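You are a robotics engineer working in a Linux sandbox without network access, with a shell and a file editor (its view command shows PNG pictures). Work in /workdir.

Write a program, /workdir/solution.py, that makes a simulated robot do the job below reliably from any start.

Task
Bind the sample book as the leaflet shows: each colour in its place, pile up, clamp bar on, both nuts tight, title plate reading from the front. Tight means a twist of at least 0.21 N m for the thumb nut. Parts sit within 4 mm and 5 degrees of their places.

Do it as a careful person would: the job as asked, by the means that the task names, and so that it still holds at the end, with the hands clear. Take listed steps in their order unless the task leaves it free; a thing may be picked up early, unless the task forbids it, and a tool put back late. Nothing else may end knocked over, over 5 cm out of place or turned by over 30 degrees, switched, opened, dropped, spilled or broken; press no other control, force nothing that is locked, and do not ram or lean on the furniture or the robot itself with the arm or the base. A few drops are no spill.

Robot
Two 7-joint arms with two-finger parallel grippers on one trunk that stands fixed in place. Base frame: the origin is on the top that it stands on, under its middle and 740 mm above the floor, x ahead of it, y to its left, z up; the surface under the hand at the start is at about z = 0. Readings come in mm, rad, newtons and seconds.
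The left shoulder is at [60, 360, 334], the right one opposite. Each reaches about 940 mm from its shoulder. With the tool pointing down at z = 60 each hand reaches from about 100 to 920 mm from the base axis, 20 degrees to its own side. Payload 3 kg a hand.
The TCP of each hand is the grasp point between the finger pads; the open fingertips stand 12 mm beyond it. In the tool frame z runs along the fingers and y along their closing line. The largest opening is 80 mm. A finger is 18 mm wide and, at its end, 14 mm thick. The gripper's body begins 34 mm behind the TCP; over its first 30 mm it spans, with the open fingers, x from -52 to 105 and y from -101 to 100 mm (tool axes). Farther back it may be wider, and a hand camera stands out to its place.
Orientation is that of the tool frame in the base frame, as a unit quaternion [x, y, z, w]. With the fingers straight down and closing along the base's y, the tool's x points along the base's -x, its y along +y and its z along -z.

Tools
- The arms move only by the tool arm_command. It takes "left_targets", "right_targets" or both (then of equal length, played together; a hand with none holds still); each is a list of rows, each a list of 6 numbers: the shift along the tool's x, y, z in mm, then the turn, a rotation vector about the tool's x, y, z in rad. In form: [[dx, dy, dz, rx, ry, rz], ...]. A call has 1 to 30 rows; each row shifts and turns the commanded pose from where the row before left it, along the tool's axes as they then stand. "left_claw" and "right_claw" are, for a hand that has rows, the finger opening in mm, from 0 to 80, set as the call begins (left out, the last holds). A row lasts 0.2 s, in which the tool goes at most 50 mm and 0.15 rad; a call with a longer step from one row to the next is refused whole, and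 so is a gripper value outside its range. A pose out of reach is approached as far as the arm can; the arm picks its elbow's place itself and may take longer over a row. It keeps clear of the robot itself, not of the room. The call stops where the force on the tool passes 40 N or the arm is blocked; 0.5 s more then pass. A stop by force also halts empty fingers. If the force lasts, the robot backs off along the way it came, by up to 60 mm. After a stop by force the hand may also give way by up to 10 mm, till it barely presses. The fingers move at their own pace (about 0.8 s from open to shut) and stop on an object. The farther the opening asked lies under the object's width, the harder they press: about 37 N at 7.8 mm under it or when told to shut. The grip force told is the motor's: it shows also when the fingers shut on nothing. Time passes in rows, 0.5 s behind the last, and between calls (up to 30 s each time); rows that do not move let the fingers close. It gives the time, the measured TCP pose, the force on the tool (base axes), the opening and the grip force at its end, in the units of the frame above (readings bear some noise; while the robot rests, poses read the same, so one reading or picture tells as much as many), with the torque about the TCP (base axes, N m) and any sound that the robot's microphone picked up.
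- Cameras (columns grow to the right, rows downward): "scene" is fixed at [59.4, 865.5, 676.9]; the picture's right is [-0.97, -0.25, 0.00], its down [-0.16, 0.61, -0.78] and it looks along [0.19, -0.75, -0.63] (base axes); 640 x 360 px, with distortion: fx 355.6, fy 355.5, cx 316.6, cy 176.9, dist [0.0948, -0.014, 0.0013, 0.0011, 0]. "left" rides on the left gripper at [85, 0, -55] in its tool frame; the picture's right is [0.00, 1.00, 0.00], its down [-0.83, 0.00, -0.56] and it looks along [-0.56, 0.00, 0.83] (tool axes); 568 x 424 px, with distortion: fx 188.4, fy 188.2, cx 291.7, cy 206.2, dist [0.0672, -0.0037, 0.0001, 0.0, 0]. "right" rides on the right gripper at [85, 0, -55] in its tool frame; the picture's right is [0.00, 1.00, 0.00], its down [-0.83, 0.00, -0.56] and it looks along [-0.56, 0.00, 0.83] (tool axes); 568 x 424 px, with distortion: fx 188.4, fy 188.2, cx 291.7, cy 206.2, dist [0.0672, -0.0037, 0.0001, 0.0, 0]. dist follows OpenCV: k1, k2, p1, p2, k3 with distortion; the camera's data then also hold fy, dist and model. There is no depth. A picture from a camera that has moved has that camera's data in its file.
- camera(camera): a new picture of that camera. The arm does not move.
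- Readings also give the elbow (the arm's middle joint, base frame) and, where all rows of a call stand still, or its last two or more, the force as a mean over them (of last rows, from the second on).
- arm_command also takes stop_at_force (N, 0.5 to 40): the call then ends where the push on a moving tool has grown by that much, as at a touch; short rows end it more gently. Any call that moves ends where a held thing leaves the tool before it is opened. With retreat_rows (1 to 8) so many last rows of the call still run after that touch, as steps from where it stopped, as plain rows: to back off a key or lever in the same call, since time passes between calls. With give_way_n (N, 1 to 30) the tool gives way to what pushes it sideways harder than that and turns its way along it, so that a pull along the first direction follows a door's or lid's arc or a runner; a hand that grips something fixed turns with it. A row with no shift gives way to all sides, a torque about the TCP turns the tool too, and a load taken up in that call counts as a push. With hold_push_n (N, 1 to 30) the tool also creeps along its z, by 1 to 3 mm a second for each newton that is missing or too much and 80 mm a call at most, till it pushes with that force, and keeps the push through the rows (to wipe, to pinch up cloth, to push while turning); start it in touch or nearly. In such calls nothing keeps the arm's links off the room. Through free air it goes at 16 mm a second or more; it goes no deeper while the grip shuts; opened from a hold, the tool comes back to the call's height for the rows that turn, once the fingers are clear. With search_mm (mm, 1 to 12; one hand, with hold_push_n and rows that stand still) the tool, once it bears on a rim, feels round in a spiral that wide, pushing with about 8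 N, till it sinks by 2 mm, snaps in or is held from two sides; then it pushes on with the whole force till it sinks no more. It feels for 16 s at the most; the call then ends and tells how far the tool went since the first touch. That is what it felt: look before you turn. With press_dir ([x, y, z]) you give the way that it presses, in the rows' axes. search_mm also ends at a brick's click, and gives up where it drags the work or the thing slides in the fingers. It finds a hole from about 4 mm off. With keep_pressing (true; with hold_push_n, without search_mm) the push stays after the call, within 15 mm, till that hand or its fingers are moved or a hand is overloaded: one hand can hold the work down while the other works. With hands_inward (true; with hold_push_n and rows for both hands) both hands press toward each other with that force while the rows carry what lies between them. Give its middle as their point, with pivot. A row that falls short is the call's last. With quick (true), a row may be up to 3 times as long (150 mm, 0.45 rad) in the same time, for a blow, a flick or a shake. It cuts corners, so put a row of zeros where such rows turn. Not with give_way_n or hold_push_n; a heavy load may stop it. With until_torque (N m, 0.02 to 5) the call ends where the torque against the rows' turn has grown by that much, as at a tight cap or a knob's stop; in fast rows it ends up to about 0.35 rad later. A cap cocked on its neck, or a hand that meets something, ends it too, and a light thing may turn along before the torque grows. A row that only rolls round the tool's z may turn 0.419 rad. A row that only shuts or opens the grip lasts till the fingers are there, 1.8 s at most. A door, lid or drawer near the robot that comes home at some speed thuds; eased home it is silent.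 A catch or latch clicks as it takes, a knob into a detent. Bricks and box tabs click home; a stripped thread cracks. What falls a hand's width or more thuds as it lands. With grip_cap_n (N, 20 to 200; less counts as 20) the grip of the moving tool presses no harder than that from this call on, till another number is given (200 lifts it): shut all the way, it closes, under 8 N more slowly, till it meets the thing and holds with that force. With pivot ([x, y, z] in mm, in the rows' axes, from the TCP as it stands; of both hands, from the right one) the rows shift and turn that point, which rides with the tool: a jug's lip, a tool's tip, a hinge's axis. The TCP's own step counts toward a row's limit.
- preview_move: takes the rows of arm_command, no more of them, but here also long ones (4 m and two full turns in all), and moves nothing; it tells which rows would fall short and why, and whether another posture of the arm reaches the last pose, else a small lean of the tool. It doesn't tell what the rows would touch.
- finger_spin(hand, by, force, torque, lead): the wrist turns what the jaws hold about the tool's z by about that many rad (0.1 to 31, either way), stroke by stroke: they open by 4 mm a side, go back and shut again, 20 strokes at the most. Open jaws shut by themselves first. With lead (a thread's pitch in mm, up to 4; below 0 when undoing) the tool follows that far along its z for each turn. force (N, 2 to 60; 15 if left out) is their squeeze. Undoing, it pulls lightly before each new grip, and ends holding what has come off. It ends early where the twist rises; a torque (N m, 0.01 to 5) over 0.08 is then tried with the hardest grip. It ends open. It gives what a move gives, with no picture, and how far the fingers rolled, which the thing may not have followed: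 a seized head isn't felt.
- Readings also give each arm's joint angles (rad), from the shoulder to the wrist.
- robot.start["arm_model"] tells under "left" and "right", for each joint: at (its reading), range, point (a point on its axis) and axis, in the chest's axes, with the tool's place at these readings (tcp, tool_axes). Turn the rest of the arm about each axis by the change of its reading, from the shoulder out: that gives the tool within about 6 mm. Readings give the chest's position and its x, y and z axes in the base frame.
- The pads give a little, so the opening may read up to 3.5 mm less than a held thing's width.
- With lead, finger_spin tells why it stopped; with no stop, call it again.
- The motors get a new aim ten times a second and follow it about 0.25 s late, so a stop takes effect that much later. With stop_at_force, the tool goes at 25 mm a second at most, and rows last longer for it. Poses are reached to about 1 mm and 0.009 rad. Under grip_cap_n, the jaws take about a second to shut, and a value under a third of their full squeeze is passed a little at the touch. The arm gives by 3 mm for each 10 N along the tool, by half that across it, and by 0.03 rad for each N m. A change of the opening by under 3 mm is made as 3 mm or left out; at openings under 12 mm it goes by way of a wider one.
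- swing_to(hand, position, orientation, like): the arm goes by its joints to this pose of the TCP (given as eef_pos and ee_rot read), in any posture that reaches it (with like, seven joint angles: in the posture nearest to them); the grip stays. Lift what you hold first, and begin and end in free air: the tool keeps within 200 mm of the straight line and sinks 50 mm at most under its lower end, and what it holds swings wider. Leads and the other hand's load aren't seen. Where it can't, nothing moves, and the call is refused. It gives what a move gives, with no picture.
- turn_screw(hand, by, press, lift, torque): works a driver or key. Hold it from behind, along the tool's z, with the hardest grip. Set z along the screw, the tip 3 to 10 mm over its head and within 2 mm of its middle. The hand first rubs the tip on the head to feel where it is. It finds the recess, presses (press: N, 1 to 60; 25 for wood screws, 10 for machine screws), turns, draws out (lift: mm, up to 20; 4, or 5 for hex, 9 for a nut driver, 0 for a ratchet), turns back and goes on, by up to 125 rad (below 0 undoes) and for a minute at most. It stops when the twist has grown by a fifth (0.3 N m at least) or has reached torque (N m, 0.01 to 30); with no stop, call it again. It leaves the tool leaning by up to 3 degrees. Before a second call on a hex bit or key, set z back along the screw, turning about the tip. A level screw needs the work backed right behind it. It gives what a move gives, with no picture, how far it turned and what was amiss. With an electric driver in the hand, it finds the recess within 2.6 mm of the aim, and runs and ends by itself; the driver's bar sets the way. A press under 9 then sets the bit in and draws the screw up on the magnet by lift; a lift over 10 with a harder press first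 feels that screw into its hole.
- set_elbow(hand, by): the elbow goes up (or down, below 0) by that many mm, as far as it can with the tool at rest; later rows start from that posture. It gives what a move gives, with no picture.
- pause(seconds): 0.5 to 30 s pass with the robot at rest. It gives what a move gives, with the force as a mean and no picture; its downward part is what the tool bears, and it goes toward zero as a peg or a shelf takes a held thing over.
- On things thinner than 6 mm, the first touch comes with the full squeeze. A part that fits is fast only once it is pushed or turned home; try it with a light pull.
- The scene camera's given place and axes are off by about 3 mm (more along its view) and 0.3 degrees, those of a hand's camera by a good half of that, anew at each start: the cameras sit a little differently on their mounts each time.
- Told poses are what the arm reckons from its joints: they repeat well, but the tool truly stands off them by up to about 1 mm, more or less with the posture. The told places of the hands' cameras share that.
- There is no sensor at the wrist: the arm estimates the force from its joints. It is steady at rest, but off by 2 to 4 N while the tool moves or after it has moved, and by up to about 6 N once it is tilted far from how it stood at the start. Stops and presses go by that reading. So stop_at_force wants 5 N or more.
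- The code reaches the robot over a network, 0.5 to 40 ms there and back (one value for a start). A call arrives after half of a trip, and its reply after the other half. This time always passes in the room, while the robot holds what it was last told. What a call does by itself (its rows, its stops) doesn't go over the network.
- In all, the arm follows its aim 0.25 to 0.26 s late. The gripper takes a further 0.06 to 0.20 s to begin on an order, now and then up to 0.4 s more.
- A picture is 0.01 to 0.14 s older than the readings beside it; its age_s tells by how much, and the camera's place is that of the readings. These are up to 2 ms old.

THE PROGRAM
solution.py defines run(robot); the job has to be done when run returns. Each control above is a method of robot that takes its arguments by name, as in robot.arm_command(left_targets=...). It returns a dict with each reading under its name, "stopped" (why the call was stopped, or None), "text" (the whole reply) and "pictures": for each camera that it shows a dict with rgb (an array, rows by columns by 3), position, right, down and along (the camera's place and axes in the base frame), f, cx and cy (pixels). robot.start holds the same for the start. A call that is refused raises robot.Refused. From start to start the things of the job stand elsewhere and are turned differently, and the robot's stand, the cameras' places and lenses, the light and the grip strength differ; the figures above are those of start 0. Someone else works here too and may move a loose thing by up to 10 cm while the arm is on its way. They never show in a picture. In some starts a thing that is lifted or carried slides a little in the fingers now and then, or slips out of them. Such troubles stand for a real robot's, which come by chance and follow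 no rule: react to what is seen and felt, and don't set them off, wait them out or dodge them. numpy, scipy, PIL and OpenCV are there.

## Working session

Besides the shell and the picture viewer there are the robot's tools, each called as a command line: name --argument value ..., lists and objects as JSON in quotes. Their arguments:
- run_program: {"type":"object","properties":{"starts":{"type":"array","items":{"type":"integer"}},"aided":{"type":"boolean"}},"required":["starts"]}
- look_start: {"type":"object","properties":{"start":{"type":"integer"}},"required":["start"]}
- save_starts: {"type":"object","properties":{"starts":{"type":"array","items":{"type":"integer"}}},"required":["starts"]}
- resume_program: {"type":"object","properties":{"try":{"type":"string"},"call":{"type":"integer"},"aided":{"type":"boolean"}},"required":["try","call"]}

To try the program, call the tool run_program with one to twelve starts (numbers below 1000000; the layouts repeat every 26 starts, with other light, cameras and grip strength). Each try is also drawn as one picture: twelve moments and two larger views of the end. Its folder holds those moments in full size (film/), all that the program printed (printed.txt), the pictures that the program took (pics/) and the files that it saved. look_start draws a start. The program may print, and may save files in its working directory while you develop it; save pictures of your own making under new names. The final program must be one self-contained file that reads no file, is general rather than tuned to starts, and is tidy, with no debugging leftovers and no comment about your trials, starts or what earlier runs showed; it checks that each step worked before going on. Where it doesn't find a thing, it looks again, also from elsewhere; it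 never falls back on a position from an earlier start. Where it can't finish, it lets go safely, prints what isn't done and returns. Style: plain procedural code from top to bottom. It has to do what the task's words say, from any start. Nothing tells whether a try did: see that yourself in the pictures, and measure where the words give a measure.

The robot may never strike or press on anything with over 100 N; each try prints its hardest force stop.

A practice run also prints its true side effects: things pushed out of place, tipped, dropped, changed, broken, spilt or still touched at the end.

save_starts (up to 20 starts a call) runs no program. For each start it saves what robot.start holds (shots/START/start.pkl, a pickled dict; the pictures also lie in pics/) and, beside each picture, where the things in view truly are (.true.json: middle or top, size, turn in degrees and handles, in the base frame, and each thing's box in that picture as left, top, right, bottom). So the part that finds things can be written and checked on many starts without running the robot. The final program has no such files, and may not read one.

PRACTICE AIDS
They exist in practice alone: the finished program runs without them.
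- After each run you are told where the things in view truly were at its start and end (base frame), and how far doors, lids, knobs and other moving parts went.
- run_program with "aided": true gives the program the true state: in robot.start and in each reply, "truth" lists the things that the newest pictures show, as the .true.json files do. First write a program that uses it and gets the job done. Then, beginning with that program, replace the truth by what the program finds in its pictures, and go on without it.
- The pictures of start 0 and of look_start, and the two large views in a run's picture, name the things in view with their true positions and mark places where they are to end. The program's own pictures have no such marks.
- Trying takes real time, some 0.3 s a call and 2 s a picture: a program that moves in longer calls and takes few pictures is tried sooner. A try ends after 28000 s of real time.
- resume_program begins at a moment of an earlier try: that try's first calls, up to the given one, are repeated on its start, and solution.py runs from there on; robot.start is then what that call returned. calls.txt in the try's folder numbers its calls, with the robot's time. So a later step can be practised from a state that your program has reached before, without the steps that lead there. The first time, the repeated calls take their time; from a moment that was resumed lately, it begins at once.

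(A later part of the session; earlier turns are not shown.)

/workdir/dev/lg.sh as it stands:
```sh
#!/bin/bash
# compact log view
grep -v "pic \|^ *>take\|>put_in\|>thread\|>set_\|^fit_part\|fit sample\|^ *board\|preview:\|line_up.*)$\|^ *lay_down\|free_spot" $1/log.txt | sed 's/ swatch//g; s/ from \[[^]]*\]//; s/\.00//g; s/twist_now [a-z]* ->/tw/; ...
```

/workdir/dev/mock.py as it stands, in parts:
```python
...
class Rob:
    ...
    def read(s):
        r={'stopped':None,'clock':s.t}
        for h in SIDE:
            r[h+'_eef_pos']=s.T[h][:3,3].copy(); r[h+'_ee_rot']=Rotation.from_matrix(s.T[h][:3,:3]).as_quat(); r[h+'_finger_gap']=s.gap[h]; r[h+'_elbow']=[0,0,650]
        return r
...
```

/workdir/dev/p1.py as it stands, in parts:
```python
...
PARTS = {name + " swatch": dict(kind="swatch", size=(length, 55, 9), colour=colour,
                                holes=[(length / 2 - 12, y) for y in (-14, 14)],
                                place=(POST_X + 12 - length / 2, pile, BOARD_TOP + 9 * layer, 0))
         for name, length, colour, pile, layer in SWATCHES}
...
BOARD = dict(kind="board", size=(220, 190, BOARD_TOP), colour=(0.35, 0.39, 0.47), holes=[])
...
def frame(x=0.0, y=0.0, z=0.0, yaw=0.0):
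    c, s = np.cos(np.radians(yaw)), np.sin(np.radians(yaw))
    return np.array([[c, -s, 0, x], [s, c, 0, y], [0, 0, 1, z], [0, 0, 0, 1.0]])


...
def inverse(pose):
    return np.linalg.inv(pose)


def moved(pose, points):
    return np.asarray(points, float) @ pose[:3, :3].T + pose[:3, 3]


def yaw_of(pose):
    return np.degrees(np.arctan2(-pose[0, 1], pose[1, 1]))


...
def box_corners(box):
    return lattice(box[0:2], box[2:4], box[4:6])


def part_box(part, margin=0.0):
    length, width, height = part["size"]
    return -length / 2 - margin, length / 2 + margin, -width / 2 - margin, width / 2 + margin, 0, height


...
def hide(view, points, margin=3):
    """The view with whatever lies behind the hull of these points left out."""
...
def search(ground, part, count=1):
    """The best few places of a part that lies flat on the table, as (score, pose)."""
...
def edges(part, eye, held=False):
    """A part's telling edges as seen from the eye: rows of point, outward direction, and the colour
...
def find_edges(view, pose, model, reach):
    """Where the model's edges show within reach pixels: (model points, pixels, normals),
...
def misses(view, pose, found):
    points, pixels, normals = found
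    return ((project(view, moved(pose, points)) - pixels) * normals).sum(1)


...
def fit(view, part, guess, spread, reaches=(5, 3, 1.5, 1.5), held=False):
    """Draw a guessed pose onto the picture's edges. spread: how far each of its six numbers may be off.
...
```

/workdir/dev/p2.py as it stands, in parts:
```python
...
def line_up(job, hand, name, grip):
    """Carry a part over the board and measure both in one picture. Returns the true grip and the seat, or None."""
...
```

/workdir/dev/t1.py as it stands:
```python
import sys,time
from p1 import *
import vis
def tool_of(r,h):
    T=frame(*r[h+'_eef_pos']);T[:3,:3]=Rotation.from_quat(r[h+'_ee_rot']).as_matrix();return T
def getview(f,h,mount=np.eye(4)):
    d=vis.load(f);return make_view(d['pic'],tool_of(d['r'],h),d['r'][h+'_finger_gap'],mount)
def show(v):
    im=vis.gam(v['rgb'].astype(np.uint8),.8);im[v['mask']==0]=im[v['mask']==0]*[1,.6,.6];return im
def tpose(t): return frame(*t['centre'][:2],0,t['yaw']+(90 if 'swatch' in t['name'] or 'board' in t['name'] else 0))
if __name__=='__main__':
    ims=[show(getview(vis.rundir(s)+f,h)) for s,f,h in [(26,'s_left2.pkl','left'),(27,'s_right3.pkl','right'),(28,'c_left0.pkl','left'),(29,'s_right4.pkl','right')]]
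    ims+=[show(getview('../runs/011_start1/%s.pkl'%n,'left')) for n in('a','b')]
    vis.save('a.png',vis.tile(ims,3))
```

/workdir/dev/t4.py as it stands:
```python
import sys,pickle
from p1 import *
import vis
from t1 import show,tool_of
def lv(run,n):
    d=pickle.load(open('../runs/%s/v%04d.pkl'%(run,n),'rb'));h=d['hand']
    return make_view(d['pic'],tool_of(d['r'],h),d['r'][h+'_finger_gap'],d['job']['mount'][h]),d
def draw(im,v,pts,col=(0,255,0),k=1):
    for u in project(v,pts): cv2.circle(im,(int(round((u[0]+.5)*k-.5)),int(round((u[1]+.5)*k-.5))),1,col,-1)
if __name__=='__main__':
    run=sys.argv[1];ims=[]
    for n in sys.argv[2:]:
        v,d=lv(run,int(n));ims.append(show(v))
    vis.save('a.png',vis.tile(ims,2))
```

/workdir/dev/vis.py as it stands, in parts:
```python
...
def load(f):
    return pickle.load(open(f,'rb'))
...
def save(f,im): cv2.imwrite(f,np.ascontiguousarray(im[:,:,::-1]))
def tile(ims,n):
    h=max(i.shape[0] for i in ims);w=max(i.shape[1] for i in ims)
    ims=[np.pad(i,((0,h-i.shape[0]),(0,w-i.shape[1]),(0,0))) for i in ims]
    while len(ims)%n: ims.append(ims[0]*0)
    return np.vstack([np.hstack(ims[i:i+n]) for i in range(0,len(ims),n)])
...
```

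```bash
cd /workdir/dev; cat held.py | head -40; cat > t26.py <<'E'
from held import *
import p1
exec(open('p2.py').read(), p1.__dict__)
from p1 import *
ims=[]
for run,n in [('030_start81',130),('030_start87',121),('030_start87',334),('030_start88',77),('030_start89',243),('030_start90',350),('030_start90',417)]:
    v,d=lv(run,n); job=d['job']
    log=open('../runs/%s/log.txt'%run).read().split('\n')
    i=[k for k,l in enumerate(log) if l.strip().startswith('pic %d '%n)][0]
    print('\n'.join(log[i:i+4]))
    name=[n for n in PARTS if n not in job['placed']][0]
    m=re.search(r'fit .*\(\[(\S+) (\S+) (\S+) y(\S+) t(\S+)\]',log[i+1])
    pose=frame(*map(float,m.groups()[:4]))
    v=hide(v,moved(pose,box_corners(part_box(PARTS[name]))),4)
    level=frame(*job['board'][:2,3],0,yaw_of(job['board']))
    for nm in job['placed']: v=hide(v,moved(level@frame(*PARTS[nm]['place']),box_corners(part_box(PARTS[nm]))),2)
    b,a=fit(v,BOARD,level,(5,5,1.5,.12,.12,3))
    model=edges(BOARD,moved(inverse(b),v['pose'][:3,3])); found,good,vi=find_edges(v,b,model,1.5); good[good]=np.abs(misses(v,b,found))<.8
    print(name,a,np.round((inverse(level)@b)[:3,3],2),yaw_of(inverse(level)@b),[(int(good[k*40:k*40+40].sum()),int(vi[k*40:k*40+40].sum())) for k in range(4)])
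    im=show(v); 
    from t4 import draw
    draw(im,v,moved(b,model[good,:3])); draw(im,v,moved(b,model[vi&~good,:3]),(255,0,0)); ims.append(im)
vis.save('a.png',vis.tile(ims[:6],2))
E
python3 t26.py
```

```text
"""collect held pictures + check pictures from runs: (run, n, name, grip)"""
import re,glob,pickle,sys
from t4 import *
import p1
exec(open('p2.py').read())
def parse_pose(s):
    m=re.match(r'\[(\S+) (\S+) (\S+) y(\S+) t(\S+)\]',s);x,y,z,a,t=map(float,m.groups());return tool_pose((x,y,z),a,t)
def cases(pattern):
    out=[]
    for run in sorted(glob.glob('../runs/'+pattern)):
        L=open(run+'/log.txt').read().split('\n');name=grip=None
        for i,l in enumerate(L):
            m=re.match(r' *>put_in (\w+) (.*) (\[.*\]) #',l)
            if m: name,grip=m.group(2),parse_pose(m.group(3));first=True
            if re.match(r' *put_in ->',l): name=None
            m=re.match(r' *pic (\d+)',l)
            if m and name and first: out.append((run.split('/')[-1],int(m.group(1)),name,grip));first=False
    return out
def truth_of(d,name,near=None):
    ts=[t for t in d['truth'] or [] if t['name']==name or 'nut' in name and 'nut' in t['name']]
    if near is not None: ts.sort(key=lambda t:np.linalg.norm(np.array(t['centre'])-near))
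    return ts[0] if ts else None
if __name__=='__main__':
  E=[]
  for run,n,name,grip in cases(sys.argv[1]):
    if len(sys.argv)>2 and sys.argv[2] not in name: continue
    v,d=lv(run,n);part=PARTS[name];nom=v['tool']@inverse(grip)
    t=truth_of(d,name,nom[:3,3]);tb=truth_of(d,'sample board')
    if t is None or tb is None: continue
    job=dict(d['job']);pose=fit_held(v,name,grip)
    if pose is None: print(run,n,name,'NONE');continue
    ok=fit_board(job,hide(v,moved(pose,box_corners(part_box(part))),4),job['board'],0.55)
    c=np.array([0,0,part['size'][2]/2]);eb=job['board'][:3,3]-np.array([*tb['centre'][:2],0])
    en=moved(nom,c)-t['centre'];ef=moved(pose,c)-t['centre']
    print(run[-2:],n,name[:6].ljust(6),'g%4.0f %4.0f %3.0f'%(grip[0,3],yaw_of(grip),to_polar('left',grip)[4]),'nom',np.round(en,1),'fit',np.round(ef,1),'board',np.round(eb,1),'rel',np.round(ef-eb,1)[:2],'tilt %.1f'%tilt_of(pose),'' if ok else 'NOBOARD')
    if (len(sys.argv)>2 or 'swatch' in name) and abs(ef[0])<8: E.append([*en,*ef,*eb,*(ef-eb),*(en-eb)])
  E=np.array(E);print(np.round(E.mean(0),2).reshape(-1,3),np.round(E.std(0),2).reshape(-1,3))
  pic 130 right [360.7 -15.5 110.1 y-180.0 t0.1]
  fit blue swatch ([361.1 -15.9 96.7 y-0.4 t0.4],0.81) off [0.8 -1.2 1.2 y0.1 t0.5] truth (362.00,-15.00,101.00) -90.00 0
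  fit blue swatch ([361.1 -15.9 96.7 y-0.4 t0.4],0.81) off [0.8 -1.2 5.2 y0.1 t0.5] truth (362.00,-15.00,101.00) -90.00 0
  fit blue swatch ([361.1 -15.9 96.7 y-0.4 t0.4],0.83) off [2.2 -1.2 1.4 y0.1 t6.5] truth (362.00,-15.00,101.00) -90.00 0
blue swatch 0.525 [-0.29 -0.07  0.48] -0.003326611630598754 [(21, 40), (0, 0), (30, 31), (30, 31)]
  pic 121 right [300.0 85.6 113.5 y0.2 t-7.8]
  fit grey swatch ([283.1 86.0 98.6 y0.2 t0.1],0.81) off [0.3 0.6 -0.1 y0.1 t0.2] truth (283.00,86.00,103.00) -90.00 0
  board False [339.4 85.8 0.0 y-0.2 t0.1] truth (340.00,85.00,39.00) -90.00 0
  line_up right grey swatch [17.1 0.1 14.9 y0.1 t-8.0] -> None
grey swatch 0.0 [ 0.   -0.28 -0.1 ] 0.23264489653963408 [(0, 0), (0, 0), (28, 28), (36, 36)]
  pic 334 right [360.4 85.0 111.4 y179.8 t-0.1]
  fit yellow swatch ([360.8 84.9 98.7 y-0.2 t0.4],0.91) off [0.3 0.2 0.7 y0.0 t0.5] truth (361.00,85.00,102.00) -90.00 0
  board False [339.8 85.2 -0.4 y-0.1 t0.0] truth (340.00,85.00,39.00) -90.00 0
  line_up right yellow swatch [-0.1 0.2 13.4 y180.0 t0.0] -> None
yellow swatch 0.4 [-0.5  -0.2   0.32] -0.03336284233410749 [(16, 40), (0, 0), (12, 13), (15, 17)]
  pic 77 left [307.2 -13.6 114.5 y-179.9 t29.5]
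  fit brown swatch ([324.3 -13.0 99.0 y0.2 t0.5],0.83) off [-0.1 -0.3 1.6 y-0.2 t0.2] truth (326.00,-14.00,102.00) -90.00 0
  board False [338.2 -13.2 -0.0 y0.0 t0.1] truth (340.00,-15.00,39.00) -90.00 0
  line_up left brown swatch [-17.2 -0.7 17.1 y179.7 t29.7] -> None
brown swatch 0.4583333333333333 [ 0.72 -0.19  0.2 ] -0.021811404020844718 [(11, 15), (0, 0), (31, 31), (31, 31)]
  pic 243 right [308.9 35.8 111.9 y-179.8 t-0.7]
  fit purple swatch ([309.1 34.9 99.3 y-0.1 t0.2],0.88) off [0.7 -1.3 1.0 y-0.1 t0.3] truth (309.00,36.00,103.00) -90.00 0
  board False [288.3 35.9 -0.3 y0.1 t0.0] truth (289.00,36.00,39.00) -90.00 0
  line_up right purple swatch [0.4 -0.5 13.6 y-179.8 t-0.3] -> None
purple swatch 0.4 [ 0.02 -0.7   0.14] -0.01857960028310277 [(16, 40), (0, 0), (30, 32), (30, 32)]
  pic 350 right [288.3 -64.0 114.4 y179.3 t40.5]
  fit green swatch ([316.4 -64.0 98.1 y-0.8 t2.6],0.85) off [1.5 0.8 0.0 y0.2 t2.4] truth (317.00,-65.00,103.00) -91.00 0
  board False [339.0 -65.4 0.1 y-0.9 t0.1] truth (338.00,-65.00,39.00) -91.00 0
  line_up right green swatch [-26.5 0.3 16.5 y-179.7 t40.3] -> None
green swatch 0.3333333333333333 [-0.95  1.05  0.04] 0.2197078883331149 [(8, 8), (0, 0), (31, 31), (32, 32)]
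  pic 417 right [321.0 -65.6 113.9 y178.9 t22.8]
  fit yellow swatch ([321.5 -65.4 97.6 y-1.2 t0.7],0.92) off [0.7 0.2 0.5 y0.1 t0.9] truth (321.00,-66.00,102.00) -91.00 0
  board False [339.0 -65.5 -0.1 y-0.8 t0.1] truth (338.00,-65.00,39.00) -91.00 0
  line_up right yellow swatch [0.2 0.0 16.8 y-179.7 t23.0] -> None
yellow swatch 0.3333333333333333 [-0.68  1.08  0.11] 0.22787397645655313 [(8, 8), (0, 0), (30, 30), (31, 31)]
```

View /workdir/dev/a.png

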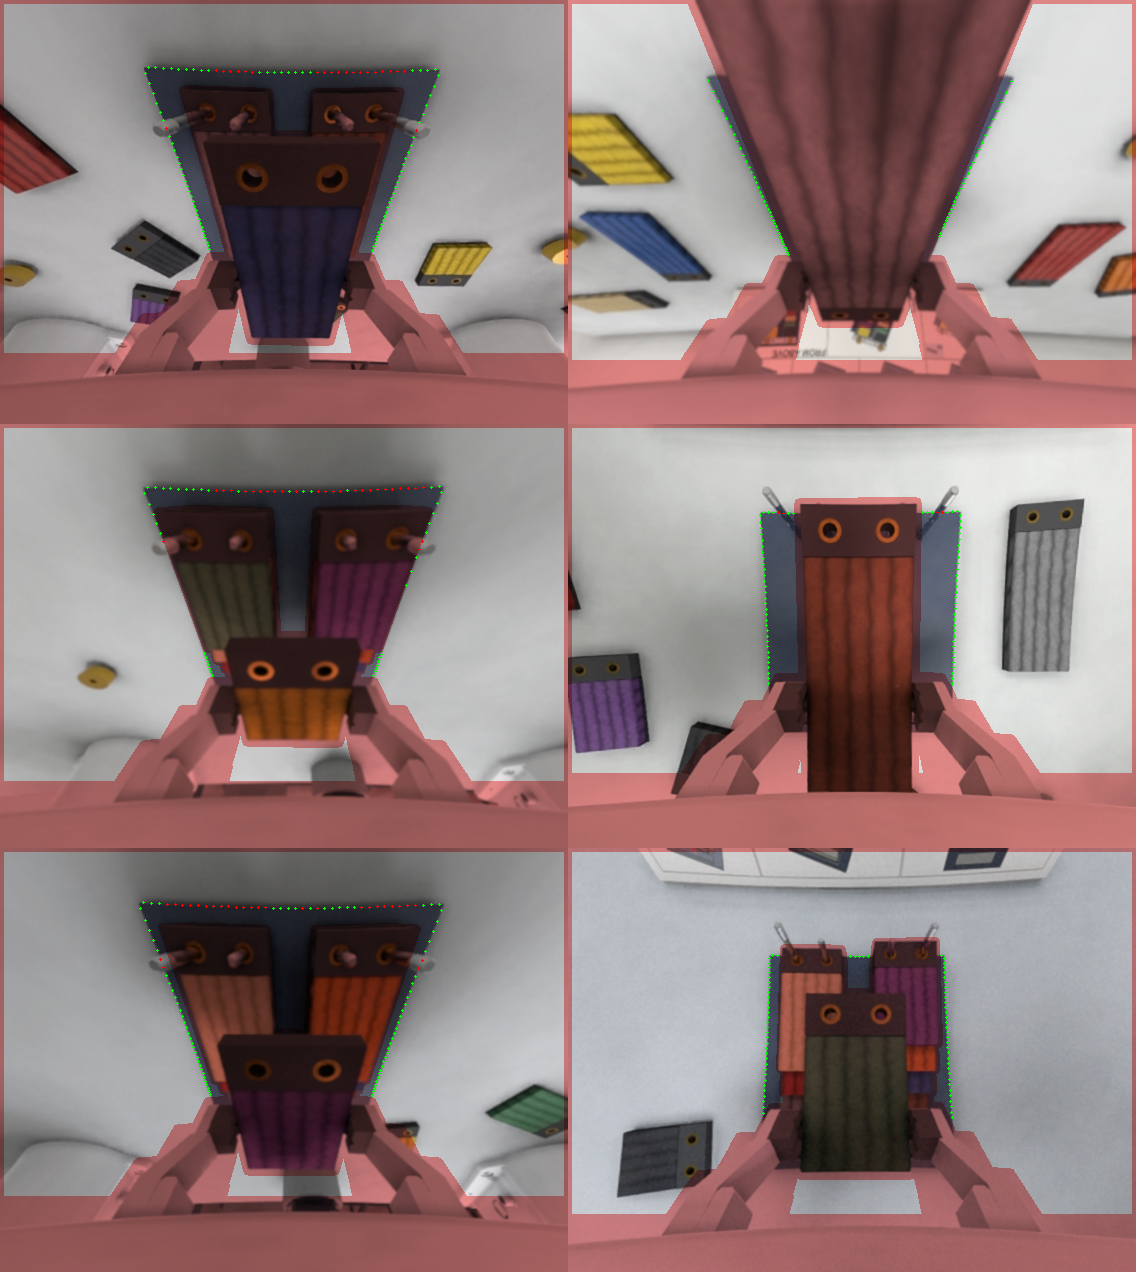

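```bash
cd /workdir/dev; cat > t27.py <<'E'
from held import *
ims=[]
for run,n in [('030_start81',130),('030_start87',334),('030_start89',243)]:
    v,d=lv(run,n)
    im=d['pic']['rgb'][40:120,130:460]
    ims.append(cv2.resize(np.clip(im*2.0,0,255).astype(np.uint8),None,fx=3.5,fy=3.5,interpolation=cv2.INTER_CUBIC))
    b=d['job']['board']; model=edges(BOARD,moved(inverse(b),v['pose'][:3,3])); found,good,vi=find_edges(v,b,model,3)
    print(good[:40].astype(int)); print(np.round(misses(v,b,found)[:40],1))
vis.save('a.png',np.vstack(ims))
E
python3 t27.py
```

```text
[1 1 1 1 1 1 1 0 1 1 0 1 1 1 0 0 0 1 1 1 1 1 1 1 1 1 1 1 0 1 1 1 1 1 1 1 1
 1 1 1]
[ 0.5  0.3  0.3  0.7 -0.4 -0.7 -1.  -1.5 -0.7 -2.  -1.1 -1.2 -0.3 -0.2
 -0.2  0.8  0.9  1.   1.2  1.3 -0.8 -0.4 -1.  -0.7 -0.5  1.   0.5  0.6
  0.8  0.5  0.6  0.3  0.5  0.4 -0.4 -0.4 -0.3 -0.3 -0.4 -0.3]
[1 1 1 1 1 0 0 0 0 0 0 0 1 0 0 0 0 1 0 0 0 0 0 0 0 0 0 0 0 0 0 1 1 1 1 1 1
 1 1 1]
[ 1.1  0.7  0.3 -0.3 -0.6  1.2  0.6  0.8  1.   0.3  0.6  0.8  0.3  0.6
  0.9  1.2 -0.1 -0.  -0.4 -0.4 -0.3 -0.3 -0.1 -0.2 -0.1 -0.3 -0.2 -0.4
 -0.1 -0.1 -0.3 -0.1 -0.5 -0.1 -0.2 -0.4 -0.2 -0.3 -0.2 -0.3]
[1 1 0 0 0 0 0 0 0 0 0 1 1 1 1 1 0 1 0 1 1 1 1 0 0 0 0 0 0 0 0 0 0 0 0 1 1
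 1 1 1]
[-0.3 -0.7  0.3  0.2  0.1  0.1 -0.  -0.3 -0.2 -0.1 -0.1 -0.  -0.8  0.6
  0.2 -0.3 -0.   0.3  0.3  0.3  0.3  0.4  0.3  0.5  0.3  0.3  0.5  0.4
  0.6  0.4  0.4  0.5  0.3  0.4  0.5  0.4  0.5  0.7  0.6  0.6]
```

View /workdir/dev/a.png

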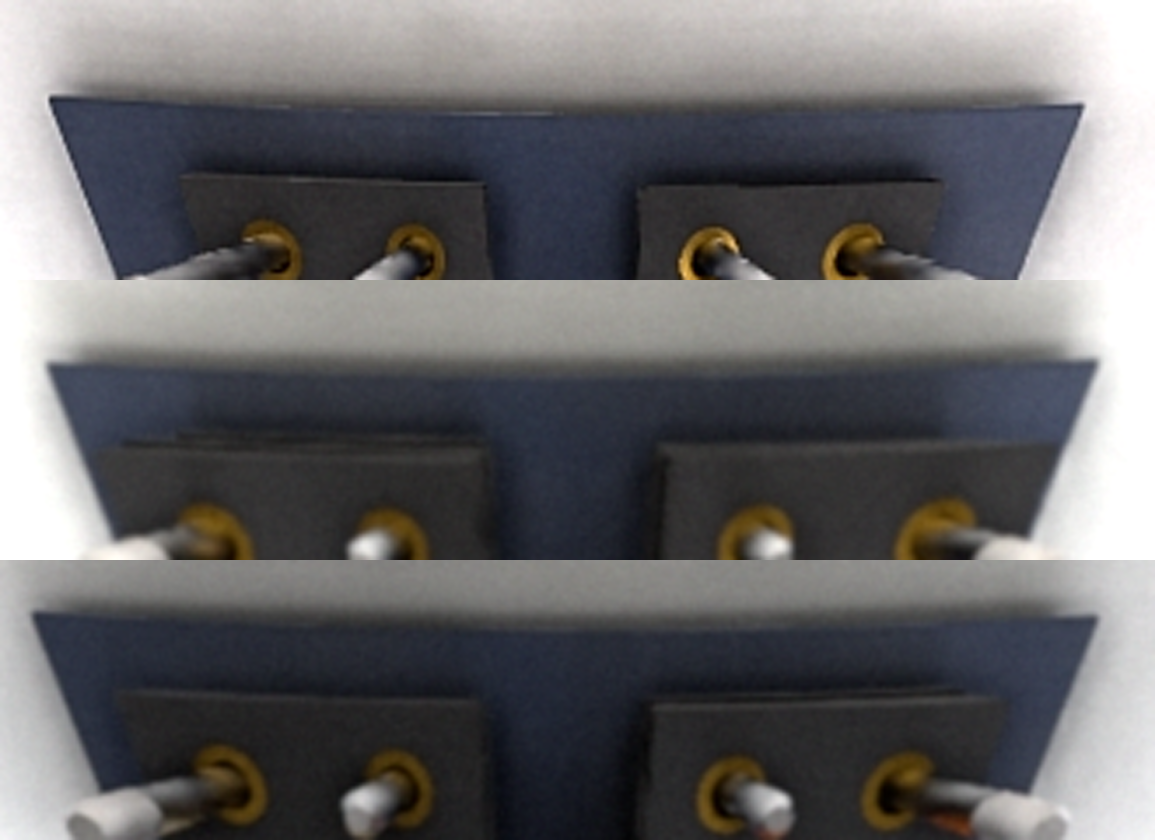

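```bash
cd /workdir; for s in 83 84; do echo == $s; dev/lg.sh runs/030_start$s 170 | sed -n '/>fit_part first nut/,/>fit_part title/p' | cut -c1-700; done
```

```text
== 83
>fit_part first nut #388
  reach_for first nut False -> (right,[0.0 0.0 15.0 y60.0 t-0.0],47,None)
  see first nut True [338.3 281.0 0.0 y-0.0 t0.0] ((337,281,8),83,0) ((213,-283,8),-163,0)
  upside_down right [338.3 281.0 15.0 y60.0 t-0.0] 47 -> False
  see first nut True [365.0 349.4 0.0 y-0.0 t0.0] ((364,349,8),82,0) ((213,-283,8),-163,0)
  reach_for first nut False -> (left,[0.0 0.0 15.0 y-0.0 t-0.0],47,None)
  see first nut True [364.6 349.3 0.0 y-0.0 t0.0] ((364,349,8),82,0) ((213,-283,8),-163,0)
  upside_down left [364.6 349.3 15.0 y-0.0 t-0.0] 47 -> False
 take -> (left,[-0.1 -0.1 15.3 y-0.0 t0.1])
  fit first nut ([318.4 33.0 99.1 y-0.3 t0.3],0.83) off [-0.4 -0.4 0.1 y0.0 t0.4] ((318,34,107),81,0) ((213,-283,8),-163,0)
6.80   set_on_post -> True
 put_in -> [428.0 -22.9 72.4 y-0.2 t0.0]
 >tighten left first nut [428.0 -22.9 72.4 y-0.2 t0.0] #430
-0.12/26.9 -0.05/26.3 -0.25/24.9 -0.03/24.9  tighten -> False
 fit first nut ([437.9 -11.9 66.4 y2.8 t0.2],1) off [5.6 -1.6 0.8 y-0.0 t0.2] ((432,-10,78),-116,0) ((213,-283,8),-163,0)
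 sits left first nut -> True
 >come_round first nut #475
 come_round -> left
 >tighten left first nut [432.2 -10.6 65.7 y2.8 t0.0] #479
-0.13/25.2 -0.18/25.2 0.01/25.2 -0.15/25.2 0.04/25.2 -0.08/25.2 -0.15/25.2 -0.13/25.2   !! #537 t850 (432.70,-9.90,85.20) row 14: TQ 
  >draw_tight left -0.13 #538
-0.07/25.2 -0.06/25.2 -0.12/25.2 -0.21/25.2 -0.15/25.2 -0.11/25.2 -0.05/25.2   draw_tight -> False
-0.14/25.2 -0.14/25.2   !! #566 t890 (432.30,-11.40,85.40) row 14: TQ 
  >draw_tight left -0.14 #567
-0.01/25.2 -0.02/25.2 0/25.2 -0.02/25.2 -0.05/25.2 -0.07/25.2 -0.02/25.2   draw_tight -> False
  !! #583 t905 (431.90,-10.30,85.20) row 5: TQ 
  >draw_tight left -0.14 #584
0.06/25.2 0.09/25.2 0.15/25.2 0.21/25.2 0.25/25.2   draw_tight -> True
 tighten -> True
 fit first nut ([433.3 -11.0 64.8 y2.4 t0.7],1) off [1.8 -0.5 -0.7 y0.0 t0.7] ((432,-10,73),53,0) ((213,-283,8),-163,0)
 sits left first nut -> True
>fit_part second nut #596
(3 travels failed)   reach_for second nut False -> (left,[0.0 0.0 15.1 y-135.0 t-8.0],39,None)
  see second nut True [212.8 -284.6 0.0 y-0.0 t0.0] ((432,-10,73),53,0) ((213,-283,8),-163,0)
 take -> (left,[-0.1 0.1 15.7 y-135.0 t-8.1])
  line_up left second nut [-0.1 0.1 15.7 y-135.0 t-8.1] -> None
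  >lay_down left second nut [-0.1 0.1 15.7 y-135.0 t-8.1] #626
   see second nut True [209.2 -195.7 0.0 y-0.0 t0.0] ((432,-10,73),53,0) ((209,-194,8),-159,0)
 put_in -> None
  reach_for second nut False -> (left,[0.0 0.0 15.0 y-75.0 t-0.0],47,None)
  see second nut True [209.0 -195.2 0.0 y-0.0 t0.0] ((432,-10,73),53,0) ((209,-194,8),-159,0)
  upside_down left [209.0 -195.2 15.0 y-75.0 t-0.0] 47 -> False
 take -> (left,[0.6 0.0 15.3 y-75.3 t-0.1])
  fit second nut ([317.7 41.9 98.9 y77.7 t0.1],0.88) off [0.5 0.6 0.7 y0.0 t0.0] ((432,-10,73),53,0) ((318,43,106),-81,0)
6.57   set_on_post -> True
 put_in -> [426.9 103.6 72.1 y2.4 t0.2]
 >tighten left second nut [426.9 103.6 72.1 y2.4 t0.2] #655
-0.12/27.2 -0.02/26.9 -0.02/26.6 -0.13/25.2 -0.14/25.5 -0.05/25.5 -0.15/25.2 -0.11/25.2 -0.03/25.2 0.06/25.2 -0.17/25.2 -0.22/25.2 -0.05/25.2 -0.09/25.2 -0.13/25.2 0.09/25.2   !! #771 t1149 (426.70,104,85.10) row 4: TQ 
  >draw_tight left -0.10 #772
0.13/25.2 0.06/25.2 0.25/25.2 0.22/25.2 0.25/25.2   draw_tight -> True
 tighten -> True
 fit second nut ([427.9 103.7 64.8 y2.2 t0.7],0.93) off [1.4 0.4 -0.6 y0.0 t0.7] ((431,-9,73),53,0) ((427,104,73),-113,0)
 sits left second nut -> True
>fit_part title plate #784
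== 84
>fit_part first nut #363
  reach_for first nut False -> (left,[0.0 0.0 15.1 y15.0 t8.0],47,None)
  see first nut True [336.9 415.2 0.0 y-0.0 t0.0] ((337,415,8),148,0) ((361,-279,8),18,0)
 take -> (left,[0.0 0.0 14.4 y15.1 t8.3])
  line_up left first nut [0.0 0.0 14.4 y15.1 t8.3] -> None
  >lay_down left first nut [0.0 0.0 14.4 y15.1 t8.3] #375
   see first nut True [386.3 411.8 0.0 y-0.0 t0.0] ((387,412,8),148,0) ((361,-279,8),18,0)
 put_in -> None
  reach_for first nut False -> (left,[0.0 0.0 15.0 y15.0 t-0.0],47,None)
  see first nut True [386.4 411.4 0.0 y-0.0 t0.0] ((387,412,8),148,0) ((361,-279,8),18,0)
  upside_down left [386.4 411.4 15.0 y15.0 t-0.0] 47 -> False
 take -> (left,[-0.1 -0.0 15.8 y14.9 t-0.2])
  fit first nut ([316.0 83.2 98.8 y-15.2 t0.2],0.78) off [-0.9 0.1 0.9 y0.0 t0.2] ((317,83,106),132,1) ((361,-279,8),18,0)
6.81   set_on_post -> True
 put_in -> [426.3 27.5 72.5 y0.1 t0.3]
 >tighten left first nut [426.3 27.5 72.5 y0.1 t0.3] #404
0.08/25.5   !! #414 t612 (426.40,27.30,85.40) row 6: TQ 
  >draw_tight left 0.08 #415
0.30/25.5 0.28/25.5 0.19/25.5 0.22/25.5 0.29/25.5 0.22/25.5 0.28/25.5 0.26/25.5 0.21/25.5 0.24/25.5 0.22/25.5 0.13/25.5 0.22/25.5 0.23/25.5 0.18/25.5 0.14/25.5 0.05/25.5   draw_tight -> False
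0.15/27.4   !! #446 t646 (426.80,27.50,84.80) row 8: TQ 
  >draw_tight left 0.11 #447
0.28/27.4 0.23/27.4 0.22/27.4 0.13/27.4 0.11/27.4 0.14/27.4 0.15/27.4   draw_tight -> False
0.05/25.2 0.08/25.2   !! #473 t682 (426.10,27.70,85.60) row 7: TQ 
  >draw_tight left 0.08 #474
0.08/25.2 0.22/25.2 0.02/25.2 0.13/25.2 0.10/25.2 0.01/25.2 0.17/25.2   draw_tight -> False
0.16/25.5 0.09/25.2 0.15/25.2 0.17/25.2 0/25.2   !! #516 t750 (426.10,27.60,84.70) row 9: TQ 
  >draw_tight left 0.09 #517
0.18/25.2 0.08/25.2 0.19/25.2 0.23/25.2 0.10/25.2 0.21/25.2 0.16/25.2   draw_tight -> False
0.11/27.0 0.16/27.0 0.16/26.6 0.09/25.2 0.31/25.2   !! #561 t817 (426,27.80,85.10) row 5: TQ 
  >draw_tight left 0.13 #562
0.57/25.2 0.57/25.2 0.50/25.5   draw_tight -> True
 tighten -> True
 fit first nut ([427.2 26.9 65.1 y-0.4 t0.9],0.95) off [2.4 -0.6 -0.7 y-0.0 t0.9] ((426,28,73),98,0) ((361,-279,8),18,0)
 sits left first nut -> True
>fit_part second nut #572
  reach_for second nut False -> (right,[0.0 0.0 15.0 y15.0 t-0.0],47,None)
  see second nut True [359.6 -279.6 0.0 y-0.0 t0.0] ((426,28,73),98,0) ((361,-279,8),18,0)
  upside_down right [359.6 -279.6 15.0 y15.0 t-0.0] 47 -> False
 take -> (right,[-0.1 0.3 15.2 y15.1 t0.4])
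  fit second nut ([317.3 85.2 98.5 y-15.7 t0.5],0.90) off [-0.2 0.4 0.8 y-0.0 t0.4] ((426,28,73),98,0) ((319,85,106),2,0)
12.60 13.40 13 7.10   set_on_post -> True
 put_in -> [425.4 140.8 72.9 y-0.2 t0.1]
 >tighten right second nut [425.4 140.8 72.9 y-0.2 t0.1] #605
0.05/25.2 0.11/25.5 -0.03/25.5 0.12/25.5 0.02/25.5 -0.03/25.2 0.02/25.5 0.10/25.5 0.02/25.5 -0.05/25.2 0.05/25.5 0/25.2 -0.07/25.2 0.05/25.2 0.06/25.2 0.01/25.2   !! #713 t1061 (425.50,140.60,85.40) row 6: TQ 
  >draw_tight right 0.02 #714
0.29/25.2 0.39/25.2 0.36/25.2   draw_tight -> True
 tighten -> True
 fit second nut ([425.8 140.3 65.3 y-0.5 t0.6],0.93) off [1.1 0.5 -0.5 y0.0 t0.6] ((425,26,73),98,0) ((426,140,73),-44,0)
 sits right second nut -> True
>fit_part title plate #724
```

```bash
cd /workdir; sed -n '428,475p' runs/030_start83/calls.txt | cut -c1-220; ls runs/030_start83 | head -20; grep -n "pic " runs/030_start83/log.txt | sed -n '60,80p'
```

```text
428 681.2 s arm_command
429 682.0 s arm_command
430 684.1 s arm_command
431 685.0 s arm_command
432 687.5 s arm_command
433 688.2 s arm_command
434 689.0 s arm_command
435 689.7 s arm_command
436 690.4 s arm_command
437 691.3 s arm_command
438 696.0 s arm_command
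439 697.1 s arm_command
440 700.0 s arm_command
441 700.7 s arm_command
442 701.4 s arm_command
443 702.2 s arm_command
444 702.9 s arm_command
445 704.0 s arm_command
446 708.3 s arm_command
447 709.2 s arm_command
448 712.1 s arm_command
449 712.8 s arm_command
450 713.5 s arm_command
451 714.3 s arm_command
452 715.0 s arm_command
453 716.1 s arm_command
454 719.6 s arm_command
455 720.5 s arm_command
456 723.4 s arm_command
457 724.1 s arm_command
458 724.9 s arm_command
459 725.6 s arm_command
460 726.3 s arm_command
461 727.4 s arm_command
462 732.0 s arm_command
463 733.7 s arm_command
464 736.6 s arm_command
465 737.4 s arm_command
466 738.1 s arm_command
467 738.8 s arm_command
468 739.5 s arm_command
469 740.6 s arm_command
470 741.7 s arm_command
471 743.2 s arm_command
472 744.3 s arm_command
473 744.4 s preview_move
474 746.3 s arm_command
475 746.3 s camera
calls.txt
film
film.png
log.txt
pics
printed.txt
solution.py
state_beige_swatch.pkl
state_black_swatch.pkl
state_blue_swatch.pkl
state_brown_swatch.pkl
state_clamp_bar.pkl
state_first_nut.pkl
state_green_swatch.pkl
state_grey_swatch.pkl
state_orange_swatch.pkl
state_purple_swatch.pkl
state_red_swatch.pkl
state_second_nut.pkl
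state_title_plate.pkl
403:  pic 620 left [220.2 -277.8 85.0 y-135.1 t-8.1]
409:   pic 634 left [216.4 -188.7 84.7 y-135.5 t-8.2]
415:  pic 637 left [209.8 -195.2 85.3 y-74.7 t-0.2]
420:  pic 652 left [318.3 41.9 113.5 y2.4 t-0.1]
454: pic 784 left [341.7 42.8 164.5 y-0.2 t-0.1]
485:  pic 806 left [272.0 -374.7 85.9 y179.2 t-7.8]
489:  pic 816 left [340.5 84.0 114.8 y-87.7 t-7.6]
498: pic 830 left [341.5 42.8 165.0 y0.2 t-0.1]
```

```bash
cd /workdir; cat > dev/t28.py <<'E'
import pickle,glob,sys,numpy as np
for run in sys.argv[1:]:
    last={}
    for f in sorted(glob.glob('/workdir/runs/%s/v*.pkl'%run)):
        d=pickle.load(open(f,'rb')); r=d['r']; h=d['hand']
        q=np.round(r[h+'_joint angles'],1); e=np.round(r[h+'_elbow'])
        odd=abs(q[0])>1.9 or abs(q[2])>1.5 or abs(q[4])>1.5 or e[2]<480
        if odd or last.get(h): print(run[-2:],f[-8:-4],h,q,e,np.round(r[h+'_eef_pos']))
        last[h]=odd
print([k for k in r])
E
python3 dev/t28.py 030_start83 | cut -c1-160
```

```text
83 0427 left [ 2.7 -0.3 -1.9  2.6 -0.7  0.5  1.4] [204. 347. 627.] [319.  33. 114.]
83 0475 left [ 2.3 -0.5 -1.5  2.6 -0.8  0.8  1.5] [231. 421. 606.] [340.  34. 165.]
83 0596 left [ 2.  -0.1 -1.2  2.6 -0.3  0.6  1. ] [136. 342. 651.] [342.  42. 165.]
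83 0620 left [ 1.   0.7  0.3  1.8 -0.1  0.6 -1. ] [180. 129. 532.] [ 220. -278.   85.]
83 0806 left [ 0.8  1.3  1.   1.  -0.9  1.3 -1.6] [244.  92. 370.] [ 272. -375.   86.]
83 0816 left [-0.9  0.5  1.4  2.7 -0.9  0.4 -0.1] [220. 425. 611.] [340.  84. 115.]
83 0830 left [-1.   0.2  1.8  2.6 -0.4  0.6  1.1] [150. 356. 648.] [342.  43. 165.]
['stopped', 'clock', 'left_eef_pos', 'left_ee_rot', 'left_wrist_force', 'left_ft_torque', 'left_finger_gap', 'left_grip_force', 'left_joint angles', 'left_elbow
```

```bash
cd /workdir; dev/lg.sh runs/030_start90 190 | sed -n '/>fit_part blue/,/>fit_part red/p' | cut -c1-500;  dev/lg.sh runs/030_start88 190 | grep -B6 -A8 "thread_on -> False" | cut -c1-400; grep -h "sink.* -2 4 " runs/030_*/log.txt | awk '{print $(NF-2), $NF}' | sort | awk '{a[$1]=a[$1]" "$2} END{for(k in a) print k": "a[k]}'
```

```text
>fit_part blue #136
  reach_for blue False -> (right,[14.5 0.0 15.1 y-0.0 t8.0],75,None)
  see blue True [359.3 -310.4 0.0 y7.7 t0.0] truth (358,-311,5) -82 0
 take -> (right,[15.3 0.2 14.5 y0.3 t7.9])
  fit blue ([319.5 -63.4 98.3 y0.2 t0.5],0.77) off [-0.2 0.4 0.2 y0.0 t0.3] truth (319,-64,102) -90 0
39.49 5.29 5.29 4.99   thread_on -> False
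  fit blue ([320.4 -62.9 100.0 y-0.5 t1.6],0.83) off [0.4 0.9 1.3 y-0.5 t1.5] truth (320,-64,104) -90 1
38.88 5.68 5.18 4.98   thread_on -> False
  fit blue ([318.4 -62.5 98.1 y-0.2 t0.1],0.79) off [-0.2 0.1 -0.2 y0.2 t0.1] truth (318,-63,102) -90 0
38.83 5.13 4.63 4.73   thread_on -> False
  >lay_down right blue [15.5 -0.5 14.5 y0.1 t7.6] #179
   see blue True [368.6 -241.5 0.0 y-0.4 t0.0] truth (368,-242,5) -90 0
 put_in -> None
  reach_for blue False -> (right,[0.0 0.0 14.0 y-0.0 t-0.0],75,None)
  see blue True [367.8 -241.3 0.0 y-0.5 t0.0] truth (368,-242,5) -90 0
 take -> (right,[-0.2 -0.0 14.6 y-0.1 t-0.1])
  fit blue ([319.6 -64.8 98.8 y-0.7 t0.4],0.92) off [0.9 0.3 0.3 y-0.2 t0.3] truth (319,-66,103) -91 0
38.41 0.91   thread_on -> True
 put_in -> [369.0 -107.8 20.4 y-0.3 t0.2]
 fit blue ([371.8 -106.6 18.3 y-1.1 t0.6],0.92) off [2.2 0.9 -0.3 y-0.7 t0.6] truth (370,-107,25) -91 0
 sits right blue -> True
>fit_part red #215
   see brown True [378.8 445.7 0.0 y90.2 t0.0] truth (380,446,5) 0 0
 put_in -> None
  reach_for brown False -> (left,[0.0 0.0 14.0 y-0.0 t-0.0],75,None)
  see brown True [378.1 445.2 0.0 y90.2 t0.0] truth (380,446,5) 0 0
 take -> (left,[0.3 0.5 14.0 y-0.2 t-0.1])
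  fit brown ([314.8 -12.6 97.9 y0.2 t0.4],0.92) off [-1.4 1.3 0.5 y-0.0 t0.4] truth (317,-14,102) -90 0
47.64 5.04 5.04 4.84   thread_on -> False
  fit brown ([315.5 -11.4 94.8 y-0.4 t0.3],0.96) off [-0.5 -0.0 -3.0 y-0.1 t0.1] truth (318,-13,99) -90 0
47.77 1.77   thread_on -> True
 put_in -> [357.7 -55.9 11.8 y-0.2 t0.2]
 fit brown ([359.4 -56.2 8.4 y0.1 t1.1],0.96) off [2.0 -0.0 -1.3 y0.2 t1.1] truth (361,-57,16) -90 0
 sits left brown -> True
>fit_part grey #123
  reach_for grey False -> (right,[0.0 0.0 14.0 y-0.0 t-0.0],75,None)
  see grey True [372.8 -190.3 0.0 y1.4 t0.0] truth (375,-190,5) -88 0
7:  -0.11 -0.21 -0.24 -0.85 0.08 0.15 0.22 0.30 0.33 0.33 0.46 0.47 0.49 0.75 0.79 0.81 0.81 0.85 0.86 0.87 0.90 0.91 0.93 0.97 0.98 0.99 1.02 1.05 1.06 1.08 1.11 1.11 1.13 1.13 1.15 1.16 1.16 1.18 1.18 1.19 1.20 1.20 1.20 1.21 1.22 1.22 1.23 1.24 1.26 1.26 1.27 1.27 1.27 1.28 1.28 1.29 1.29 1.29 1.30 1.32 1.32 1.33 1.33 1.33 1.34 1.34 1.35 1.36 1.36 1.37 1.37 1.38 1.39 1.39 1.40 1.40 1.40 1.42 1.43 1.43 1.44 1.44 1.45 1.45 1.46 1.47 1.47 1.48 1.49 1.50 1.50 1.50 1.51 1.51 1.52 1.52 1.55 1.55 1.56 1.56 1.57 1.58 1.60 1.61 1.62 1.63 1.65 1.66 1.68 1.70 1.74 1.77 1.79 1.80 1.83 1.83 1.94 1.95 12.70 17.34 2.00 2.16 2.17 2.23 2.23 2.54 2.64 2.81 3.12 3.23 5.04 5.13 5.29 5.68
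12:  12.70 13.94 2.22 2.53 4.63 5.04 5.18 5.29
16:  12.50 14.04 4.73 4.84 4.98 4.99
```

```bash
cd /workdir; for s in 81 83 84 86 87 88 89 90 91; do echo == $s; dev/lg.sh runs/030_start$s 190 | sed -n '/>fit_part title/,$p' | grep -v "reach_for\|see title\|cpu" | cut -c1-300; done
```

```text
== 81
>fit_part title plate #693
 take -> (right,[0.1 -0.9 16.6 y-179.7 t-0.1])
  fit title plate ([338.0 -38.6 98.2 y-90.3 t0.3],0.84) off [-0.2 -0.6 -0.6 y0.0 t0.2] truth (338,-38,105) -90 0
4.33 0.33   set_in_pocket -> True
 put_in -> [251.0 -15.1 10.5 y-90.7 t0.2]
 fit title plate ([250.4 -15.4 10.0 y-90.6 t0.1],0.98) off [0.3 -0.3 -0.0 y0.1 t0.1] truth (251,-15,18) -90 0
 sits right title plate -> True
== 83
>fit_part title plate #784
 take -> (left,[0.9 -0.2 17.3 y0.3 t-7.6])
  fit title plate ([340.6 85.0 97.3 y-87.8 t0.2],0.82) off [-0.1 -0.2 -0.2 y0.1 t0.1] truth (340,86,104) -88 0
4.35 1.15   set_in_pocket -> True
 put_in -> [255.7 39.7 11.3 y-87.9 t0.3]
 fit title plate ([255.4 40.1 10.0 y-87.7 t0.1],0.99) off [-0.3 0.3 0.0 y0.0 t0.1] truth (255,41,18) -88 0
 sits left title plate -> True
== 84
>fit_part title plate #724
 take -> (right,[12.2 0.2 17.1 y179.7 t0.3])
  fit title plate ([334.9 74.2 97.3 y-90.9 t0.1],0.92) off [-0.9 -0.6 0.0 y-0.5 t0.1] truth (336,74,104) -91 0
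4.95 4.75 2.95 4.75 4.65 4.75 3.55 5.05 3.55 4.95 4.65 4.65 3.95 4.85 4.15 4.75 4.05 4.65 4.85 5.05   set_in_pocket -> False
  fit title plate ([334.5 74.9 97.0 y-90.1 t0.1],0.93) off [0.2 -0.1 -0.1 y0.2 t0.0] truth (336,75,104) -90 0
4.79 4.59 2.99 4.69 3.39 4.59 4.09 4.59 4.59 4.79 4.89 4.79 4.19 4.89 4.59 4.79 3.59 4.79 4.69 4.49   set_in_pocket -> False
  fit title plate ([335.0 74.0 96.9 y-90.1 t0.1],0.92) off [0.4 0.1 -0.4 y-0.0 t0.0] truth (337,74,104) -90 0
4.58 4.08 3.08 4.58 2.68 4.68 3.38 4.78 4.68 4.78 4.68 4.58 3.28 4.58 4.58 4.58 4.18 4.58 4.58 4.68   set_in_pocket -> False
  >lay_down right title plate [12.5 1.0 17.6 y-179.9 t0.3] #1011
 put_in -> None
 take -> (right,[0.4 0.1 17.2 y-179.8 t-0.1])
  fit title plate ([336.0 60.6 98.5 y-90.4 t0.3],0.87) off [-0.1 -1.0 -0.2 y0.2 t0.0] truth (338,61,105) -90 0
4.64 2.94 0.84   set_in_pocket -> True
 put_in -> [249.7 84.8 11.0 y-90.7 t0.3]
 fit title plate ([250.0 84.7 10.1 y-90.5 t0.1],0.99) off [-0.6 -0.3 -0.0 y-0.1 t0.1] truth (251,85,18) -91 0
 sits right title plate -> True
== 86
>fit_part title plate #857
 take -> (right,[0.2 -0.2 17.1 y179.6 t0.0])
  fit title plate ([339.8 162.6 99.0 y-90.6 t0.2],0.89) off [-0.0 -0.3 0.3 y-0.1 t0.1] truth (340,163,106) -91 0
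4.96 0.96   set_in_pocket -> True
 put_in -> [254.8 187.6 10.6 y-90.7 t0.2]
 fit title plate ([255.5 187.4 10.1 y-90.8 t0.1],0.98) off [-0.6 0.7 0.3 y0.1 t0.1] truth (256,188,18) -91 0
 sits right title plate -> True
== 87
>fit_part title plate #829
 take -> (left,[-0.2 -0.2 17.7 y-0.5 t0.0])
  fit title plate ([338.3 107.6 97.3 y-89.7 t0.3],0.93) off [0.7 0.1 -0.4 y-0.4 t0.1] truth (338,108,104) -89 0
4.74 0.44   set_in_pocket -> True
 put_in -> [253.9 84.3 10.7 y-89.9 t0.0]
 fit title plate ([253.3 85.3 10.6 y-89.9 t0.2],0.98) off [-0.0 -0.2 0.5 y-0.2 t0.1] truth (254,84,18) -90 0
 sits left title plate -> True
== 88
>fit_part title plate #730
 take -> (left,[36.3 -0.4 16.8 y0.0 t0.1])
  fit title plate ([333.9 47.9 96.3 y-89.6 t0.4],0.83) off [0.1 -1.1 -0.6 y0.1 t0.0] truth (335,47,103) -89 1
4.74 0.64   set_in_pocket -> True
 put_in -> [249.9 -11.5 10.7 y-90.3 t0.1]
 fit title plate ([250.5 -11.6 10.2 y-89.8 t0.1],0.98) off [0.4 0.1 -0.1 y0.1 t0.1] truth (252,-13,18) -90 0
 sits left title plate -> True
== 89
>fit_part title plate #683
 take -> (right,[-48.6 -0.0 20.5 y-179.9 t39.8])
  line_up right title plate [-48.6 -0.0 20.5 y-179.9 t39.8] -> None
  >lay_down right title plate [-48.6 -0.0 20.5 y-179.9 t39.8] #697
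 put_in -> None
 take -> (right,[-0.3 0.2 17.1 y-179.9 t-0.1])
  fit title plate ([287.1 15.3 99.9 y-90.4 t0.2],0.88) off [0.0 -1.3 0.2 y0.1 t0.2] truth (288,15,106) -91 0
5.36 2.26   set_in_pocket -> True
 put_in -> [200.4 38.9 12.3 y-90.3 t0.3]
 fit title plate ([201.7 39.5 10.4 y-90.3 t0.1],0.97) off [-0.6 0.4 0.6 y0.2 t0.1] truth (202,39,18) -90 0
 sits right title plate -> True
== 90
>fit_part title plate #792
 take -> (right,[-0.2 -0.2 16.7 y-179.7 t0.2])
  fit title plate ([339.6 -87.8 97.9 y-90.1 t0.2],0.78) off [0.1 0.3 -0.5 y0.5 t0.4] truth (339,-89,105) -90 0
4.49 1.19   set_in_pocket -> True
 put_in -> [251.7 -63.8 11.4 y-90.7 t0.2]
 fit title plate ([251.7 -64.7 10.0 y-90.7 t0.1],0.99) off [0.5 -0.2 0.0 y-0.1 t0.1] truth (252,-65,18) -91 0
 sits right title plate -> True
== 91
>fit_part title plate #747
 take -> (right,[0.0 -0.1 16.7 y179.8 t0.3])
  fit title plate ([337.7 -136.6 96.8 y-90.7 t0.4],0.87) off [-0.8 -0.1 -0.7 y-0.1 t0.2] truth (338,-137,104) -91 0
5.31 1.11   set_in_pocket -> True
 put_in -> [252.4 -113.7 11.1 y-90.5 t0.1]
 fit title plate ([252.0 -113.5 9.6 y-90.4 t0.1],0.98) off [-0.5 -0.4 -0.0 y-0.0 t0.1] truth (253,-113,18) -91 0
 sits right title plate -> True
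```

```bash
cd /workdir; grep -n -A4 -B3 "pic 75 " runs/030_start90/log.txt | cut -c1-200; cd dev; python3 t4.py 030_start90 75; cd ..; for s in 81 82 83 84 85 86 87 88 89 90 91 92; do echo $s $(grep -c "line_up.*None" runs/030_start$s/log.txt) $(grep -c ">lay_down" runs/030_start$s/log.txt) $(grep -c ">look_for" runs/030_start$s/log.txt) $(tail -1 runs/030_start$s/calls.txt); done
```

```text
24-  see brown swatch True [403.0 92.0 0.0 y-10.5 t0.0] truth (402.00,92.00,5.00) -100.00 0
25- take -> (left,[-0.3 -0.0 14.8 y0.0 t0.0])
26- >put_in left brown swatch [-0.3 -0.0 14.8 y0.0 t0.0] #72
27:  pic 75 left [319.7 -65.4 112.7 y-0.1 t0.0]
28-  line_up left brown swatch [-0.3 -0.0 14.8 y0.0 t0.0] -> None
29-  >lay_down left brown swatch [-0.3 -0.0 14.8 y0.0 t0.0] #75
30-   pic 83 left [593.1 275.6 84.8 y-90.1 t-0.2]
31-   see brown swatch True [595.8 245.1 0.0 y-88.2 t0.0] truth (595.00,246.00,5.00) -178.00 0
81 2 2 0 725 1135.3 s arm_command
82 1 1 0 597 1143.1 s arm_command
83 1 1 0 832 1202.4 s arm_command
84 2 3 0 1056 1401.1 s arm_command
85 35 35 0 1285 1723.2 s arm_command
86 0 0 0 894 1334.2 s arm_command
87 2 2 0 861 1273.6 s arm_command
88 2 2 0 760 1108.2 s arm_command
89 3 3 0 736 1141.8 s arm_command
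90 3 4 0 825 1287.1 s arm_command
91 3 2 1 780 1183.0 s arm_command
92 36 36 0 1352 1867.2 s arm_command
```

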